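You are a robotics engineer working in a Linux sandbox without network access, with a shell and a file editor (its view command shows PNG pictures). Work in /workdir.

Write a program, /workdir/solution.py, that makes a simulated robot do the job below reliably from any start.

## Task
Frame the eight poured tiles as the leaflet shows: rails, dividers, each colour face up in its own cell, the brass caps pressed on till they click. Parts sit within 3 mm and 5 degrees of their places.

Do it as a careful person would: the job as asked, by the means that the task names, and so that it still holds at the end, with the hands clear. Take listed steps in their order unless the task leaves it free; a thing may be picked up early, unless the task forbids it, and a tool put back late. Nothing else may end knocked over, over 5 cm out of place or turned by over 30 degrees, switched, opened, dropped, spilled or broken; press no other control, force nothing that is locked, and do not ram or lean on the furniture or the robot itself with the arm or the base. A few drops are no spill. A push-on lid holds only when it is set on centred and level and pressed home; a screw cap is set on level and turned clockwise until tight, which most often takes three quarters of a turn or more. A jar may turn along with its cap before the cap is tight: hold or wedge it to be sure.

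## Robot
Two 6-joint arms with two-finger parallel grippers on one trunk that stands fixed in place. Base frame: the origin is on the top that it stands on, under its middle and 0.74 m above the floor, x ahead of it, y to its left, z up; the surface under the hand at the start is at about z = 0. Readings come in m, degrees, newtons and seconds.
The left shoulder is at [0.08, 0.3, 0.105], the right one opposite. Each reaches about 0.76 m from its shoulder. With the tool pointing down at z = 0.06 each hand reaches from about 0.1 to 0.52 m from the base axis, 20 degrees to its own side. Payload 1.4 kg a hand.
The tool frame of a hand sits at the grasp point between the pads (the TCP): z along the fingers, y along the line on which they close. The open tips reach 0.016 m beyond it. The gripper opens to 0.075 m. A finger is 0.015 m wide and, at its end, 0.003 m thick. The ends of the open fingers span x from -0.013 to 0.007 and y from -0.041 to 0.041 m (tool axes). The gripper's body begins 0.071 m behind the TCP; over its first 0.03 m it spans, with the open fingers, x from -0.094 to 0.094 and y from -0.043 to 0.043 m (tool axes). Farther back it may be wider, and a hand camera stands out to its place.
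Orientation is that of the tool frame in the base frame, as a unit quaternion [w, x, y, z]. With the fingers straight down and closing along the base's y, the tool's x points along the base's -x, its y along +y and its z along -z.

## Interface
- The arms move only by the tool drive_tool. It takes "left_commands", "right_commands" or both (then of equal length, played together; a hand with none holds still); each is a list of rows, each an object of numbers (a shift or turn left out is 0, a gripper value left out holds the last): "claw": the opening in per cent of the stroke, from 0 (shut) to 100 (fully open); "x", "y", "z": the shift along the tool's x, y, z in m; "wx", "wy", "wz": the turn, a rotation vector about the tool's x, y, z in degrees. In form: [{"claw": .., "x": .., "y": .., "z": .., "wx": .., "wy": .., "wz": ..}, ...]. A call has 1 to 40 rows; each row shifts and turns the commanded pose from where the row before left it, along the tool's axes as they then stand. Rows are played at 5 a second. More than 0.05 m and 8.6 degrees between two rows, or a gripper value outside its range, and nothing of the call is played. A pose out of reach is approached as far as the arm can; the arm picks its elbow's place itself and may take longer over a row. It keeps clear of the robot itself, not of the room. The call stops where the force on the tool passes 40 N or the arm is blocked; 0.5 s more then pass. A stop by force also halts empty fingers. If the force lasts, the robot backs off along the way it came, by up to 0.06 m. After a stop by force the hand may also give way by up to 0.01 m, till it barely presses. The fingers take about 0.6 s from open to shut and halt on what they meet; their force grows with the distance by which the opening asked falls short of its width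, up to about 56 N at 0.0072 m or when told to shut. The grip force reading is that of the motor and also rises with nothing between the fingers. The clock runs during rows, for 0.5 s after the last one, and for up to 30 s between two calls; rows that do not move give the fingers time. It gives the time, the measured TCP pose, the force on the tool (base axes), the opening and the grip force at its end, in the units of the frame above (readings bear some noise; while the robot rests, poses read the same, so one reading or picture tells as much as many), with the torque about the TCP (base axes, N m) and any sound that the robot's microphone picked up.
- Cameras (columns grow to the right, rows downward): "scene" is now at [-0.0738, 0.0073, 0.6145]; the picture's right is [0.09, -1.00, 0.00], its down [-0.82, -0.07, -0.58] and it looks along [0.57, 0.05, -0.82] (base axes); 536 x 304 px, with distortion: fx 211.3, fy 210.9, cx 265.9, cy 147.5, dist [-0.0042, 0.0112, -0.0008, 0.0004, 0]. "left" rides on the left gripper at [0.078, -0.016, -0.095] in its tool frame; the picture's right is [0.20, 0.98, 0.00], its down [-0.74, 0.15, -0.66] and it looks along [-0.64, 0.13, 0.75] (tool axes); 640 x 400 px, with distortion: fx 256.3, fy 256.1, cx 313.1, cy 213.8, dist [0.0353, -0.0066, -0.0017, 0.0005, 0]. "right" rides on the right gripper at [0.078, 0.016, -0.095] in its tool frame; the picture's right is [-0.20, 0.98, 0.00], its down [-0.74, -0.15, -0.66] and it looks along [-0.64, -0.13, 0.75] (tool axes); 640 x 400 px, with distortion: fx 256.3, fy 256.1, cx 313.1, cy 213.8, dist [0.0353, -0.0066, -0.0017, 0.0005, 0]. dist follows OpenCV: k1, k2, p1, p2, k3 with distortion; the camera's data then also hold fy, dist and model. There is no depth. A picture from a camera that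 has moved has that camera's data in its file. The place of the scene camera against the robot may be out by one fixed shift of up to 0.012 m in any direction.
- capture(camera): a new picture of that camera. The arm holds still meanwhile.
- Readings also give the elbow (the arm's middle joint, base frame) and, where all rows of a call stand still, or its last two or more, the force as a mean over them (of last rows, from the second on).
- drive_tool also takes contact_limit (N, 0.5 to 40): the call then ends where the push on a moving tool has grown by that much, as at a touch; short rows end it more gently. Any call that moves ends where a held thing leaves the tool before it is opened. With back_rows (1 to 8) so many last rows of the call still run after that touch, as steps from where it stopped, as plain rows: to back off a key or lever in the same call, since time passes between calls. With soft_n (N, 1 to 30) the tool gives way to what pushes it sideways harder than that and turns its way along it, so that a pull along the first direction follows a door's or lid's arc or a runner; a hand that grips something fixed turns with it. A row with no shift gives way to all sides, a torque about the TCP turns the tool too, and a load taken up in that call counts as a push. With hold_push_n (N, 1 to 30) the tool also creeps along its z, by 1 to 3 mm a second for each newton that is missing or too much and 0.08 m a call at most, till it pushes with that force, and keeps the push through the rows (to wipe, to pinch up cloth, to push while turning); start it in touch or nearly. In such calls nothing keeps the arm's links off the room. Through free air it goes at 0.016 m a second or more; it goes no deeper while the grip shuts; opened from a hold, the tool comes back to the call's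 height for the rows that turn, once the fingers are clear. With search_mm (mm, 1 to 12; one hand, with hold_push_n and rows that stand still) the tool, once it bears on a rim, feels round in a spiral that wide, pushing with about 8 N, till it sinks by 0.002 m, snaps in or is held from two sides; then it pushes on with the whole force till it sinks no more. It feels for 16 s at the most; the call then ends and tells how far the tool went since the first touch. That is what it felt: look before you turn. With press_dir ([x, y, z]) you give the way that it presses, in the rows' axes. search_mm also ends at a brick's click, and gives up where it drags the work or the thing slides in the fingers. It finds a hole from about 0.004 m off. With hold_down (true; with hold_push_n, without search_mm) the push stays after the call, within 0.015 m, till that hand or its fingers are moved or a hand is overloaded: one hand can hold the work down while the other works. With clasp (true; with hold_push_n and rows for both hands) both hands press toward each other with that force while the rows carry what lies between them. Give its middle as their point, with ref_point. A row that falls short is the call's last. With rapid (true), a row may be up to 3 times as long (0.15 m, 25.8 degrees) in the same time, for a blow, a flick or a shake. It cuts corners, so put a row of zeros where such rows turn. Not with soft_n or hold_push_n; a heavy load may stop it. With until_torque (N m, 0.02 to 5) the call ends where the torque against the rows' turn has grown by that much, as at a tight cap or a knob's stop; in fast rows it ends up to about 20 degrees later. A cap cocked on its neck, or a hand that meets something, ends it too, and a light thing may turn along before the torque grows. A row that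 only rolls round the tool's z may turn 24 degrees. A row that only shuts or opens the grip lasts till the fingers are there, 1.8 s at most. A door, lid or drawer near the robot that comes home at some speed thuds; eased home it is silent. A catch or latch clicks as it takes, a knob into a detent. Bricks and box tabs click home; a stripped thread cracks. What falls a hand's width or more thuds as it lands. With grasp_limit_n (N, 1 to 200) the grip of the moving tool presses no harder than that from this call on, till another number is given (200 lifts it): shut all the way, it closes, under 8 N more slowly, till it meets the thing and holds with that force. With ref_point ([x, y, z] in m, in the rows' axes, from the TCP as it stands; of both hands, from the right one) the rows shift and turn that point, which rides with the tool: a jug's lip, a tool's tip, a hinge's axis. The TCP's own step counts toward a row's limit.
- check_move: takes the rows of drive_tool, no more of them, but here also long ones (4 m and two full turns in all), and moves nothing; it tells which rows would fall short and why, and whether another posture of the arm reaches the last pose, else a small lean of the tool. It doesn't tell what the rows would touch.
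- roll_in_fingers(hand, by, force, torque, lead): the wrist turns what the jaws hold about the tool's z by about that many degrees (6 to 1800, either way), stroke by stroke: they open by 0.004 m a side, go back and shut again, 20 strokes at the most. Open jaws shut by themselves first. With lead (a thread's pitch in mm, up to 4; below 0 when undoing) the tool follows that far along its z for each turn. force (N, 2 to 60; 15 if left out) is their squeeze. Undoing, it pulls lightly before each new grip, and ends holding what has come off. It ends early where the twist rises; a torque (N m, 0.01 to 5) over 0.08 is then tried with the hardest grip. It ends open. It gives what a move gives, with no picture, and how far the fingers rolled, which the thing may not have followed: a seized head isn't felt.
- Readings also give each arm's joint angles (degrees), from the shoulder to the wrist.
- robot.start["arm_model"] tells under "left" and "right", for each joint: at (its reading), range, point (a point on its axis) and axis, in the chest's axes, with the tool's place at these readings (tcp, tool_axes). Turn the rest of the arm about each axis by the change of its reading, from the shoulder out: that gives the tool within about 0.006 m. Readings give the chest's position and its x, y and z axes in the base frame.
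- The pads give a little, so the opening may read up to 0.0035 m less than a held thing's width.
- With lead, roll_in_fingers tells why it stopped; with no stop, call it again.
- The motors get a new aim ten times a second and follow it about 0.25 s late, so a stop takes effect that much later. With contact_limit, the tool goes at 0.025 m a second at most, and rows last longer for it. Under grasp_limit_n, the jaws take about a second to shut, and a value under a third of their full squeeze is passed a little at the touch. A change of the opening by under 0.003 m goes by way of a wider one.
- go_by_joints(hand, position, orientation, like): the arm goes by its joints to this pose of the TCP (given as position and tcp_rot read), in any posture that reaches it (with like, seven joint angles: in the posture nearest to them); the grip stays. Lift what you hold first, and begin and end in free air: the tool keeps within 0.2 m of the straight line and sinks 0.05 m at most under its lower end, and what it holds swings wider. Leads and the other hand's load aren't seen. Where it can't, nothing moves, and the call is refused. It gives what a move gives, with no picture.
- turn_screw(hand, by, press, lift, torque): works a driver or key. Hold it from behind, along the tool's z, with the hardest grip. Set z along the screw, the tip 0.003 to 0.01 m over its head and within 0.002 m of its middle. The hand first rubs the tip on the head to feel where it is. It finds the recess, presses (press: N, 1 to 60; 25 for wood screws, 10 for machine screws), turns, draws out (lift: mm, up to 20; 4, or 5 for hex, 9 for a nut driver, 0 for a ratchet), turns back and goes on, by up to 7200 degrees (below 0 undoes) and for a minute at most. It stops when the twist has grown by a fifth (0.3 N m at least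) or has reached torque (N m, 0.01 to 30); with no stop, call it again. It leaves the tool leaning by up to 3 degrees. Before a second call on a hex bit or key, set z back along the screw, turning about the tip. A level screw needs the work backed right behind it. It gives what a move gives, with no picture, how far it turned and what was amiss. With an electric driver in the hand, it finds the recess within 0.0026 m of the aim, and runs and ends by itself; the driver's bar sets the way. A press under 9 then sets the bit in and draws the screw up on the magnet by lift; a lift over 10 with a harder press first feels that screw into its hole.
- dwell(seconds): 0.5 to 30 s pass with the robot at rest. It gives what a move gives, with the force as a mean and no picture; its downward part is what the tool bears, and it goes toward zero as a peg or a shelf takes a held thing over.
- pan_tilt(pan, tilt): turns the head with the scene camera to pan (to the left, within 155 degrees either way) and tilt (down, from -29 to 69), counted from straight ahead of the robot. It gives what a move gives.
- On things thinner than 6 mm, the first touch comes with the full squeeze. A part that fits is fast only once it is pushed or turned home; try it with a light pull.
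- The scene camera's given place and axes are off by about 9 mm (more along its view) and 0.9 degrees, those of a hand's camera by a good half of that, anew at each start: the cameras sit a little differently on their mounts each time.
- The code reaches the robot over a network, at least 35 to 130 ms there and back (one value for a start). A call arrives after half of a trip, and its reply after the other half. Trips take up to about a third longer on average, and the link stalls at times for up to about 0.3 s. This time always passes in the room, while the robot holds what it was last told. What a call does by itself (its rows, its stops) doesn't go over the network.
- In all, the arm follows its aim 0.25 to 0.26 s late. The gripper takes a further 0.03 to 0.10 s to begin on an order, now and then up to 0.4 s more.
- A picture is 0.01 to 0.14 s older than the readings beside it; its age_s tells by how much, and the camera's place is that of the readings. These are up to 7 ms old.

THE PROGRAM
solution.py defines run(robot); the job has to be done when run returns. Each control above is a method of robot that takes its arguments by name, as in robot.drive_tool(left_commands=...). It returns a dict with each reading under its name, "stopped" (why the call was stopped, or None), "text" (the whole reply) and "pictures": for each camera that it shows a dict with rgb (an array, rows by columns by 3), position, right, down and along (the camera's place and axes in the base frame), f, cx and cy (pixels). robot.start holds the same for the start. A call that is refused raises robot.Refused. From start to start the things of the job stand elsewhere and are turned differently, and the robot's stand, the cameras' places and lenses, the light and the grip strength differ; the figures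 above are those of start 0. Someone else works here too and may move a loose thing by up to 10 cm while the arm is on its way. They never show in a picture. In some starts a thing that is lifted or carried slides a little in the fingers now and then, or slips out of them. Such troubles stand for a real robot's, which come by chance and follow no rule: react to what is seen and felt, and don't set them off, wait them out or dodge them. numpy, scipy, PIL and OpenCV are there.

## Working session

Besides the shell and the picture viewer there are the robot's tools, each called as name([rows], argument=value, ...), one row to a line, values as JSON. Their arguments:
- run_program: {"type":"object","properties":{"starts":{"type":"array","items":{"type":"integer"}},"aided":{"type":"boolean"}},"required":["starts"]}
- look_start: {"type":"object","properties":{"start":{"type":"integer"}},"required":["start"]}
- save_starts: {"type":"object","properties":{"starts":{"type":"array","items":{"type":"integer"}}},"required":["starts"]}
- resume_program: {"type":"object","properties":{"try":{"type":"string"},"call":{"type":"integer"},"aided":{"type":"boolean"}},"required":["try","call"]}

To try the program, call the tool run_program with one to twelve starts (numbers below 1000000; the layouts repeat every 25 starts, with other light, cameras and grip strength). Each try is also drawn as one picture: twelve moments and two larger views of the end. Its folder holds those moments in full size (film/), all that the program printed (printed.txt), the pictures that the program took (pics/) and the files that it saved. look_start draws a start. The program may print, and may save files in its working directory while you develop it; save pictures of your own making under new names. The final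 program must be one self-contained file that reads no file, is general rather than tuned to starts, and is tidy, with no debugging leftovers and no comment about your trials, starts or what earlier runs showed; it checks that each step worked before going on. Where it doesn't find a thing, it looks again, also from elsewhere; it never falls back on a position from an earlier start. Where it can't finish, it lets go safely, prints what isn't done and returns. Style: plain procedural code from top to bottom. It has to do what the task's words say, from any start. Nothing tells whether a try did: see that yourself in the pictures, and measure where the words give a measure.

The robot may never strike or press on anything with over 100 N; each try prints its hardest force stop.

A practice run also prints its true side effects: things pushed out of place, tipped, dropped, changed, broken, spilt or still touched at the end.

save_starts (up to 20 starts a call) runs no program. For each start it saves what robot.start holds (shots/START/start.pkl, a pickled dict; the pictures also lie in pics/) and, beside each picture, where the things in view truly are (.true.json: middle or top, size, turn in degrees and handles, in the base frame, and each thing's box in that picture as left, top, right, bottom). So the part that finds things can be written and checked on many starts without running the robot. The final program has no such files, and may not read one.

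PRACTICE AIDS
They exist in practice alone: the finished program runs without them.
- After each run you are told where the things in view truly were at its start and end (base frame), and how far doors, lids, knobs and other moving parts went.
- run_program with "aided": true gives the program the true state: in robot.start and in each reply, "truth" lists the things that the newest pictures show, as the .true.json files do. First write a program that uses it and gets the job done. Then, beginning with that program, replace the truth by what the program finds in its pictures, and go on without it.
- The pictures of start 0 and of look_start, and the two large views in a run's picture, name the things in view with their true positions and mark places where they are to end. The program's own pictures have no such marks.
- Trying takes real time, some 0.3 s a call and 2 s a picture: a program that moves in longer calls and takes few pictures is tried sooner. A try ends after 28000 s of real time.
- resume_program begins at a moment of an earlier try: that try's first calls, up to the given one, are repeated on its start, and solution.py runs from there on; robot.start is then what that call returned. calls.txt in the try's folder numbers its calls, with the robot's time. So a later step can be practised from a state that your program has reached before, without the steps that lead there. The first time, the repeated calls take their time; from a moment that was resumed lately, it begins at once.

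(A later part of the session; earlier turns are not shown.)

View /workdir/pics/m.png

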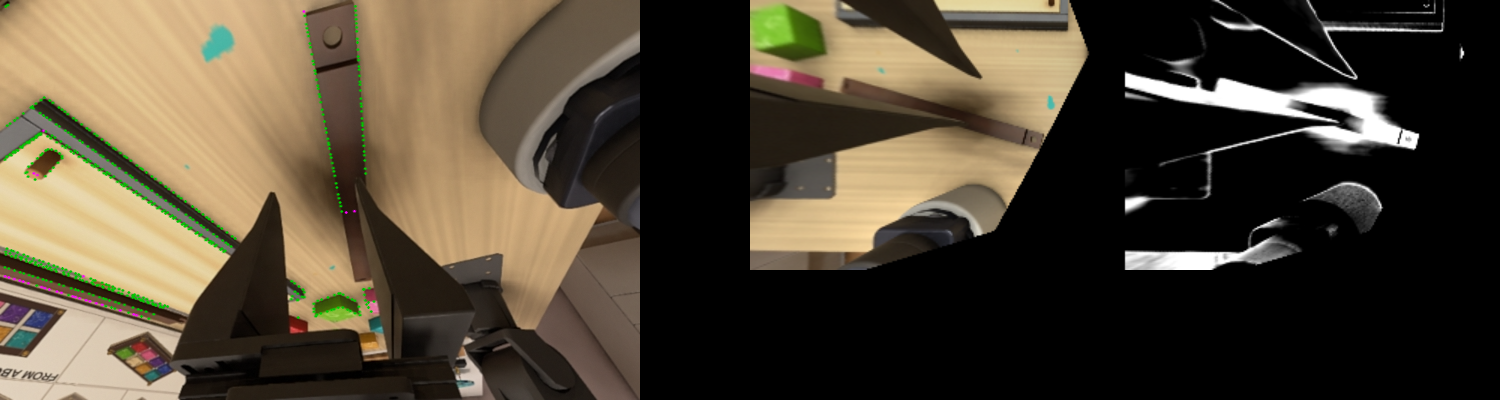

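```bash
cd /workdir; ls; wc -l src/*.py dev/*.py; cat solution.py; cat src/p1_math.py src/p2_shapes.py
```

```text
__pycache__
a.txt
b.txt
cal1.py
cal2.py
cal3.py
cal4.py
cal5.py
cal6.py
dev
lay.py
mont.py
pics
runs
shots
solution.py
src
start0
t.py
t2.py
t3.py
   187 src/p1_math.py
   245 src/p2_shapes.py
   255 src/p3_filter.py
   215 src/p4_find.py
   218 src/p5_move.py
    98 src/p6_survey.py
   126 src/p7_plan.py
   176 src/p8_skills.py
    18 src/p9_run.py
    34 dev/ba.py
    55 dev/dv.py
    12 dev/ed.py
    47 dev/exp.py
    39 dev/geo.py
    51 dev/kin.py
    66 dev/rec.py
   156 dev/vis.py
  1998 total
exec(open('/workdir/dev/dv.py').read())
exec(open('/workdir/dev/rec.py').read())
def body():
    survey()
    for places in STEPS:
        for kind,place in places: bring(kind,place)
def run(robot):
    dev_run(robot,body)
"""Frames eight poured tiles with a two-armed robot.

One Kalman filter holds the poses of all parts and the errors of both arms. Every picture corrects it by
fitting the edges of the known shapes. Parts are picked and set in the leaflet's order, and each step is
checked in a picture. Lengths are in metres unless they are multiplied by MM.
"""
import itertools

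import cv2
import numpy as np
from scipy.spatial import ConvexHull
from scipy.spatial.transform import Rotation

MM = 0.001
DEG = np.pi / 180
HANDS = ("left", "right")
X, Y, Z = np.eye(3)
DOWN = np.diag([-1.0, 1.0, -1.0])


class Failed(Exception):
    """A step did not work."""


# ---------------------------------------------------------------- poses (all take stacks as well)

def skew(v):
    return np.cross(np.eye(3), np.asarray(v, float)[..., None, :])


def turn(vector):
    """Rotation matrix of a rotation vector."""
    k = skew(vector)
    angle = np.linalg.norm(vector, axis=-1)[..., None, None]
    return np.eye(3) + np.sinc(angle / np.pi) * k + 0.5 * np.sinc(angle / (2 * np.pi)) ** 2 * k @ k


def turn_vector(matrix):
    return Rotation.from_matrix(matrix.reshape(-1, 3, 3)).as_rotvec().reshape(matrix.shape[:-1])


def pose(place=(0, 0, 0), axes=np.eye(3)):
    result = np.zeros(np.broadcast_shapes(np.shape(place)[:-1], axes.shape[:-2]) + (4, 4))
    result[..., :3, :3], result[..., :3, 3], result[..., 3, 3] = axes, place, 1
    return result


def flat_pose(x, y, z, yaw):
    return pose((x, y, z), turn(Z * yaw))


def yaw_of(frame):
    return np.arctan2(frame[..., 1, 0], frame[..., 0, 0])


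def inverse(frame):
    axes = np.swapaxes(frame[..., :3, :3], -1, -2)
    return pose(-(axes @ frame[..., :3, 3:])[..., 0], axes)


def apply(frame, points):
    return points @ np.swapaxes(frame[..., :3, :3], -1, -2) + frame[..., None, :3, 3]


def shifted(frame, shift):
    return pose(shift) @ frame


def step(six):
    """Pose of a small shift and rotation vector."""
    return pose(six[..., :3], turn(six[..., 3:]))


def gap(start, goal):
    """Shift and rotation vector from one pose to another, in the outer frame's axes."""
    spin = turn_vector(goal[..., :3, :3] @ np.swapaxes(start[..., :3, :3], -1, -2))
    return np.concatenate([goal[..., :3, 3] - start[..., :3, 3], spin], -1)


def moved(frame, six):
    return pose(frame[..., :3, 3] + six[..., :3], turn(six[..., 3:]) @ frame[..., :3, :3])


def carry_over(frame):
    """Matrix that takes a small step in a frame to the same step in the outer frame."""
    axes = frame[:3, :3]
    return np.block([[axes, skew(frame[:3, 3]) @ axes], [np.zeros((3, 3)), axes]])


def squared_up(axes):
    return Rotation.from_matrix(np.array(axes, float)).as_matrix()


def spread(shift, angle):
    """Six standard deviations from millimetres and degrees."""
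    return np.r_[np.broadcast_to(shift, 3) * MM, np.broadcast_to(angle, 3) * DEG]


# ---------------------------------------------------------------- arms

JOINTS = [0, 1, 3, 4, 5, 6]
LINK_MASSES = np.array([0.1, 1.4, 1.0, 0.45, 0.4, 0.7])
# An arm's errors: joint offsets, sag of four joints, the base, the tool, and a rest that varies with place.
REST_SPREAD = spread((0.8, 0.8, 1.0), 0.15)
ERROR_SPREAD = np.r_[[2.5 * DEG] * 6, [0.3 * DEG] * 4, spread((12, 12, 8), 1.0), spread(4, 1.0), REST_SPREAD]


def make_arm(start, hand):
    model = start["arm_model"][hand]
    chest = np.array(start["chest position"])
    axes = np.array(model["axis"])[JOINTS]
    return {
        "hand": hand,
        "at": np.radians(model["at"])[JOINTS],
        "range": np.radians(model["range"])[JOINTS],
        "points": np.array(model["point"])[JOINTS] + chest,
        "axes": axes / np.linalg.norm(axes, axis=1, keepdims=True),
        "tool": pose(model["tcp"] + chest, squared_up(np.transpose(model["tool_axes"]))),
        "errors": np.zeros(len(ERROR_SPREAD)),
    }


def chain(arm, joints):
    """The tool's pose as read, and each joint's point and axis."""
    turns = turn(arm["axes"] * (joints - arm["at"])[..., None])
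    links = pose(arm["points"] - (turns @ arm["points"][..., None])[..., 0], turns)
    for i in range(1, 6):
        links[..., i, :, :] = links[..., i - 1, :, :] @ links[..., i, :, :]
    points = (links[..., :3, :3] @ arm["points"][..., None])[..., 0] + links[..., :3, 3]
    return links[..., 5, :, :] @ arm["tool"], points, (links[..., :3, :3] @ arm["axes"][..., None])[..., 0]


def jacobian(tool, points, axes):
    return np.swapaxes(np.concatenate([np.cross(axes, tool[..., None, :3, 3] - points), axes], -1), -1, -2)


def gravity_torques(tool, points, axes):
    middles = (points[..., 1:4, :] + points[..., 2:5, :]) / 2
    centres = np.concatenate([points[..., 1:2, :], middles, points[..., 5:, :],
                              apply(tool, np.array([[-0.043, 0, -0.09]]))], -2)
    moments = np.cumsum((centres * LINK_MASSES[:, None])[..., ::-1, :], -2)[..., ::-1, :]
    levers = moments - points * np.cumsum(LINK_MASSES[::-1])[::-1, None]
    return (np.cross(levers, -9.81 * Z) * axes).sum(-1)


def true_chain(arm, joints):
    """Like chain, but the tool is where the estimated errors put it."""
    errors = arm["errors"]
    bent = joints + errors[:6]
    bent[..., 1:5] += errors[6:10] * gravity_torques(*chain(arm, joints))[..., 1:5]
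    tool, points, axes = chain(arm, bent)
    base = step(errors[10:16])
    return moved(base @ tool @ step(errors[16:22]), errors[22:]), apply(base, points), axes @ base[:3, :3].T


def error_effects(arm, joints):
    """Step of the tool, in its own axes, for each of the arm's errors."""
    tool, points, axes = true_chain(arm, joints)
    local = carry_over(pose(axes=tool[:3, :3].T))
    swing = local @ jacobian(tool, points, axes)
    sag = (swing * gravity_torques(tool, points, axes))[:, 1:5]
    return np.hstack([swing, sag, carry_over(inverse(tool)), np.eye(6), local])


def first_guess(arm, goal):
    wrist = apply(goal, np.array([[-0.043, 0, -0.131]]))[..., 0, :] - arm["points"][0]
    bearing = np.arctan2(wrist[..., 1], wrist[..., 0])
    roll = (bearing - np.arctan2(-goal[..., 0, 1], goal[..., 1, 1]) + np.pi) % (2 * np.pi) - np.pi
    joints = np.zeros(bearing.shape + (6,)) + (0, 0.6, 1.2, 1.0, np.pi / 2, 0)
    joints[..., 0], joints[..., 5] = bearing * np.sign(arm["axes"][0, 2]), -roll
    return joints


def solve(arm, goal, guess=None, model=true_chain):
    """Joint angles for a tool pose, and the angle that is left to the nearest limit (below 0: no way)."""
    joints = first_guess(arm, goal) if guess is None else np.zeros(goal.shape[:-2] + (6,)) + guess
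    weights = np.array([1, 1, 1, 0.2, 0.2, 0.2])
    for _ in range(12):
        state = model(arm, joints)
        miss = gap(state[0], goal) * weights
        if np.abs(miss).max() < 2e-5:
            break
        slope = np.swapaxes(jacobian(*state), -1, -2) * weights
        change = np.linalg.solve(slope @ np.swapaxes(slope, -1, -2) + 1e-5 * np.eye(6), slope @ miss[..., None])
        joints = joints + change[..., 0] / np.maximum(1, 2 * np.abs(change).max(-2))
    room = np.minimum(joints - arm["range"][:, 0], arm["range"][:, 1] - joints).min(-1)
    return joints, np.where(np.abs(miss).max(-1) < 5e-4, room, -1.0)


# ---------------------------------------------------------------- shapes (in millimetres)

# Colours as they look once the picture is scaled so that the table has its own colour.
TABLE = np.array([205.0, 180.0, 135.0])
COLOURS = {
    "grey": (120, 122, 121), "wood": (240, 220, 155), "peg": (190, 130, 72), "brown": (108, 82, 62),
    "white": (250, 250, 238), "brass": (190, 140, 30), "black": (45, 42, 38),
    "teal": (47, 170, 174), "gold": (238, 175, 62), "cream": (252, 242, 195), "green": (136, 212, 47),
    "blue": (70, 90, 182), "purple": (108, 58, 145), "pink": (255, 130, 178), "red": (212, 56, 53),
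}
SIDE_LIGHT = np.array([0.55, 0.49, 0.42])
TILES = ("teal", "gold", "cream", "green", "blue", "purple", "pink", "red")
SIZES = {"nest": (182, 310, 11.4), "board": (160, 288, 8), "long rail": (288, 22, 12), "short rail": (160, 22, 12),
         "cap": (16, 16, 13), "long divider": (243, 12, 10), "short divider": (115, 12, 10)}
SIZES.update({colour: (50, 50, 20) for colour in TILES})
HALF = {kind: np.array(size) * MM / 2 for kind, size in SIZES.items()}
BOARD_TOP = 13 * MM
PEG_HEIGHT = 20 * MM


def solid(corners, colour):
    """A convex solid with its faces and with sample points along its edges."""
    corners = np.array(corners, float) * MM
    planes = ConvexHull(corners).equations
    planes = planes[np.unique(np.round(planes, 5) + 0.0, axis=0, return_index=True)[1]]
    lies_on = np.abs(corners @ planes[:, :3].T + planes[:, 3]) < 1e-7
    edges = []
    for i, j in itertools.combinations(range(len(corners)), 2):
        faces = planes[lies_on[i] & lies_on[j], :3]
        if len(faces) >= 2:
            span = corners[j] - corners[i]
            count = max(1, round(np.linalg.norm(span) / (1.5 * MM)))
            edges += [np.r_[corners[i] + span * (k + 0.5) / count, span / count, faces[0], faces[1]]
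                      for k in range(count)]
    return {"corners": corners, "planes": planes, "edges": np.array(edges), "colour": np.array(COLOURS[colour], float)}


def block(colour, *ranges):
    return solid(list(itertools.product(*ranges)), colour)


def turned(colour, x, y, rings):
    angles = np.arange(12) * np.pi / 6
    return solid([(x + 1.02 * r * np.cos(a), y + 1.02 * r * np.sin(a), z) for r, z in rings for a in angles], colour)


def finger(side, pad, shift=0.0):
    """The solids of one finger, from its tip up, grown by pad."""
    rings = [[(x, side * (y + shift), z) for x in (7 + pad, back - pad) for y in (inner - pad, outer + pad)]
             for z, back, inner, outer in ((16 + pad, -5.5, 0.4, 3.1), (-10.2, -27.5, 1, 7.6),
                                           (-46.1, -61.9, 3.9, 22.5), (-62.6, -98.5, 5.4, 51))]
    return [solid(lower + upper, "black") for lower, upper in zip(rings, rings[1:])]


def make_shapes():
    shapes = {colour: [block(colour, (-25, 25), (-25, 25), (-10, 10))] for colour in TILES}
    walls = [((-90.9, -80.7), (-155.1, 155.1)), ((80.7, 90.9), (30, 155.1)), ((80.7, 90.9), (-155.1, -30)),
             ((-80.7, 80.7), (144.7, 155.1)), ((-80.7, 80.7), (-155.1, -144.7))]
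    shapes["nest"] = [block("grey", xs, ys, (-5.7, 5.7)) for xs, ys in walls]
    shapes["board"] = [block("wood", (-80, 80), (-144, 144), (-4, 4)), block("brass", (80, 103), (-12, 12), (-4, -2))]
    shapes["board"] += [turned("peg", x, y, ((3.9, 4), (3.9, 22.5), (3, 24))) for x in (-69, 69) for y in (-133, 133)]
    shapes["long rail"] = [block("brown", (-144, 144), (-11, 11), (-6, 0)),
                           block("brown", (-121.5, 121.5), (-11, 11), (0, 6))]
    shapes["short rail"] = [block("brown", (-57.5, 57.5), (-11, 11), (-6, 0)),
                            block("brown", (-80, 80), (-11, 11), (0, 6))]
    shapes["long divider"] = [block("white", (-121.5, 121.5), (-6, 6), (-5, 0))]
    shapes["long divider"] += [block("white", (x - 25.5, x + 25.5), (-6, 6), (0, 5)) for x in (-96, -32, 32, 96)]
    shapes["short divider"] = [block("white", (-57.5, 57.5), (-6, 6), (0, 5))]
    shapes["short divider"] += [block("white", (x - 25.5, x + 25.5), (-6, 6), (-5, 0)) for x in (-32, 32)]
    shapes["cap"] = [turned("brass", 0, 0, ((8, -6.5), (8, 2.5), (6, 5.3), (2.5, 6.5)))]
    return shapes


SHAPES = make_shapes()
FINGER_MASKS = {side: finger(side, 0.8) for side in (-1, 1)}
PALM_MASK = [block("black", (-95, 9), (-90, 90), (-100, -61))]


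# ---------------------------------------------------------------- pictures

def to_pixels(view, rays):
    k1, k2, p1, p2, k3 = view["dist"]
    x, y = rays[..., 0], rays[..., 1]
    square = np.minimum(x * x + y * y, 4)
    scale = 1 + square * (k1 + square * (k2 + square * k3))
    return np.stack([view["f"] * (x * scale + 2 * p1 * x * y + p2 * (square + 2 * x * x)) + view["cx"],
                     view["fy"] * (y * scale + p1 * (square + 2 * y * y) + 2 * p2 * x * y) + view["cy"]], -1)


def to_rays(view, pixels):
    lens = np.array([[view["f"], 0, view["cx"]], [0, view["fy"], view["cy"]], [0, 0, 1]])
    return cv2.undistortPoints(np.array(pixels, float).reshape(-1, 1, 2), lens, np.array(view["dist"])).reshape(-1, 2)


def project(view, points):
    """Pixels of points in the camera's frame; those behind it land far outside the picture."""
    depth = points[..., 2:]
    return np.where(depth > 0.01, to_pixels(view, points[..., :2] / np.maximum(depth, 0.01)), -1e4)


def sample(image, pixels, outside=cv2.BORDER_CONSTANT):
    pixels = pixels.astype(np.float32)
    return cv2.remap(image, pixels[..., 0], pixels[..., 1], cv2.INTER_LINEAR, borderMode=outside)


def cast(rays, bodies):
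    """Depth, colour and body number along camera rays.

    A body is (solids, pose in the camera, use). Its use is true if its edges are to be matched, False if it is
    only background, and None if it masks the picture.
    """
    rays = np.c_[rays, np.ones(len(rays))].astype(np.float32)
    depth, colour, owner = np.full(len(rays), 9.0), np.tile(TABLE, (len(rays), 1)), np.full(len(rays), -1)
    for number, (solids, frame, _) in enumerate(bodies):
        for part in solids:
            corners = apply(frame, part["corners"])
            if corners[:, 2].min() > 0.01:
                flat = corners[:, :2] / corners[:, 2:]
                (left, top), (right, bottom) = flat.min(0), flat.max(0)
                near = np.flatnonzero((rays[:, 0] > left) & (rays[:, 0] < right)
                                      & (rays[:, 1] > top) & (rays[:, 1] < bottom))
            else:
                near = np.arange(len(rays) * (corners[:, 2].max() > 0.01))
            normals = part["planes"][:, :3] @ frame[:3, :3].T
            heights = part["planes"][:, 3] - normals @ frame[:3, 3]
            front = heights > 0
            if not len(near) or not front.any():
                continue
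            nearness = (normals / -heights[:, None]).astype(np.float32) @ rays[near].T
            face, entry = nearness[front].argmin(0), nearness[front].min(0)
            hit = entry > np.maximum(nearness[~front].max(0), 1 / depth[near])
            depth[near[hit]], owner[near[hit]] = 1 / entry[hit], number
            light = SIDE_LIGHT + (1 - SIDE_LIGHT) * np.clip(part["planes"][front, 2:3], 0, 1)
            colour[near[hit]] = part["colour"] * light[face[hit]]
    return depth, colour, owner


def edge_samples(view, bodies, spacing):
    """Visible points on the bodies' edges: place in the camera's frame, normal in the picture, body number."""
    height, width = view["image"].shape[:2]
    found = [np.zeros((0, 6))]
    for number, (solids, frame, use) in enumerate(bodies):
        if not use:
            continue
        edges = np.vstack([part["edges"] for part in solids])
        points, spans = apply(frame, edges[:, :3]), edges[:, 3:6] @ frame[:3, :3].T
        eye = inverse(frame)[:3, 3] - edges[:, :3]
        first, second = (eye * edges[:, 6:9]).sum(1) > 0, (eye * edges[:, 9:]).sum(1) > 0
        depth = np.maximum(points[:, 2:], 0.01)
        along = (spans[:, :2] - points[:, :2] / depth * spans[:, 2:]) / depth
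        length = np.linalg.norm(along, axis=1) + 1e-12
        pixels = project(view, points)
        keep = (first != second) | first & ((edges[:, 6:9] * edges[:, 9:]).sum(1) < 0.6)
        keep &= (points[:, 2] > 0.03) & (pixels > 3).all(1) & (pixels < (width - 4, height - 4)).all(1)
        keep &= np.arange(len(edges)) * 0.618034 % 1 < length * view["f"] / spacing
        found.append(np.c_[points, -along[:, 1] / length, along[:, 0] / length, np.full(len(edges), number)][keep])
    found = np.vstack(found)
    return found[cast(found[:, :2] / found[:, 2:3], bodies)[0] > found[:, 2] - 0.4 * MM]


def match_edges(view, bodies, reach, scale):
    """Edge samples, how many pixels off each is found in the picture, and how alike it looks (0 to 1)."""
    samples = edge_samples(view, bodies, (3 if view["camera"] == "scene" else 5) * scale)
    rays, normals = samples[:, :2] / samples[:, 2:3], samples[:, 3:5] * scale / view["f"]
    half, span = 5, int(np.ceil(reach / scale)) + 1
    across = np.arange(-half, half)[:, None] + 0.5
    _, colours, owners = cast((rays[:, None] + across * normals[:, None]).reshape(-1, 2), bodies)
    wanted = np.diff(colours.reshape(-1, 2 * half, 3), axis=1)
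    masks = np.array([use is None for _, _, use in bodies] + [False])
    keep = (np.linalg.norm(wanted[:, half - 1], axis=1) > 20) & ~masks[owners.reshape(-1, 2 * half)].any(1)
    if not keep.any():
        return samples[keep], np.zeros(0), np.zeros(0)
    samples, rays, normals = samples[keep], rays[keep], normals[keep]
    taps = np.arange(1 - half, half)
    wanted = np.exp(-0.5 * ((taps[:, None] - taps) / 1.1) ** 2) / (1.1 * 2.5066) @ wanted[keep]
    window = np.exp(-0.5 * (taps / 3) ** 2)

    image = view["image"] if scale == 1 else cv2.GaussianBlur(view["image"], (0, 0), 0.6 * scale)
    lines = rays[:, None] + (np.arange(-half - span, half + span)[:, None] + 0.5) * normals[:, None]
    sideways = (normals[:, ::-1] * (-1.2, 1.2))[:, None]
    profile = sum(sample(image, to_pixels(view, lines + k * sideways), cv2.BORDER_REPLICATE) for k in (-1, 0, 1)) / 3
    seen = np.lib.stride_tricks.sliding_window_view(np.diff(profile, axis=1), len(taps), axis=1)
    cross = np.einsum("nsci,nic->ns", seen, wanted * window[:, None])
    seen_power = np.einsum("nsci,i->ns", seen * seen, window)
    wanted_power = np.einsum("nic,i->n", wanted * wanted, window)[:, None]
    likeness = cross / (2 * np.sqrt(seen_power * wanted_power + 1e-6)) + cross / (seen_power + wanted_power)
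    likeness = np.where((cross[:, 1:-1] >= cross[:, :-2]) & (cross[:, 1:-1] >= cross[:, 2:]), likeness[:, 1:-1], -1)
    best, rows = (likeness - 0.15 * (np.arange(1 - span, span) / span) ** 2).argmax(1), np.arange(len(samples))
    before, peak, after = cross[rows, best], cross[rows, best + 1], cross[rows, best + 2]
    fraction = np.clip(0.5 * (before - after) / np.minimum(before - 2 * peak + after, -1e-6), -0.5, 0.5)
    return samples, (best + 1 - span + fraction) * scale, likeness[rows, best]


def edge_slopes(view, samples, frame):
    """Pixels that each sample moves for a small step of its body in the body's own axes."""
    rays = samples[:, :2] / samples[:, 2:3]
    slopes = np.c_[samples[:, 3:5], -(samples[:, 3:5] * rays).sum(1)] * view["f"] / samples[:, 2:3] @ frame[:3, :3]
    return np.c_[slopes, np.cross(apply(inverse(frame), samples[:, :3]), slopes)]


def edge_weights(likeness, misses, width, scale):
    return np.clip((likeness - 0.35) / 0.4, 0, 1) / (1.5 * scale * (1 + (misses / width) ** 2)) ** 2


def given_pose(picture):
    return pose(picture["position"], squared_up(np.transpose([picture["right"], picture["down"], picture["along"]])))


def tolerances(view, samples):
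    """Pixels by which each edge sample may be off and still agree."""
    return 1 + 0.4 * MM * view["f"] / samples[:, 2]


def fit_alone(view, solids, frame, others, spreads, stages):
    """Fits one body with the camera fixed. Gives its pose, its edge samples and the share of them that agree."""
    firmness, offset = np.diag(spreads ** -2.0), np.zeros(6)
    others = [(shape, place, None if use is None else False) for shape, place, use in others]
    for reach, scale in stages:
        samples, misses, likeness = match_edges(view, [(solids, frame @ step(offset), True)] + others, reach, scale)
        slopes, change = edge_slopes(view, samples, frame @ step(offset)), np.zeros(6)
        for width in np.geomspace(reach, 0.5 * scale + 0.1 * reach, 8):
            weighted = slopes.T * edge_weights(likeness, misses - slopes @ change, width * tolerances(view, samples), scale)
            change = np.linalg.solve(weighted @ slopes + firmness, weighted @ misses - firmness @ offset)
        offset = offset + change
    agree = (likeness > 0.45) & (np.abs(misses - slopes @ change) < tolerances(view, samples))
    return frame @ step(offset), len(agree), agree.sum() / max(len(agree), 1)


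def find_mount(view, nominal, opening):
    """The camera's pose in the tool's frame, from the outline of the open fingers; None if they are not seen."""
    tips = [part for side in (-1, 1) for part in finger(side, 0, opening / MM / 2)[:2]]
    outline = np.zeros(view["image"].shape[:2], np.uint8)
    for part in tips:
        pixels = project(view, apply(inverse(nominal), part["corners"]))
        cv2.fillConvexPoly(outline, cv2.convexHull(pixels.astype(np.int32)), 1)
    dark = (view["image"].max(2) < 85) & (np.ptp(view["image"], axis=2) < 30)
    overlap = cv2.matchTemplate(dark[110:290, 130:500].astype(np.float32) - 0.5,
                                outline[150:250, 170:460].astype(np.float32) - 0.5, cv2.TM_CCORR)
    row, column = np.unravel_index(overlap.argmax(), overlap.shape)
    tool = shifted(inverse(nominal), np.array([column - 40, row - 40, 0]) * 0.12 / view["f"])
    for stages in (((16, 2), (10, 2)), ((6, 1), (3, 1), (2, 1))):
        tool, count, share = fit_alone(view, tips, tool, [(PALM_MASK, tool @ pose(Z * 0.016), None)], spread(8, 0.3), stages)
    return inverse(tool) if count > 30 and share > 0.7 else None
```

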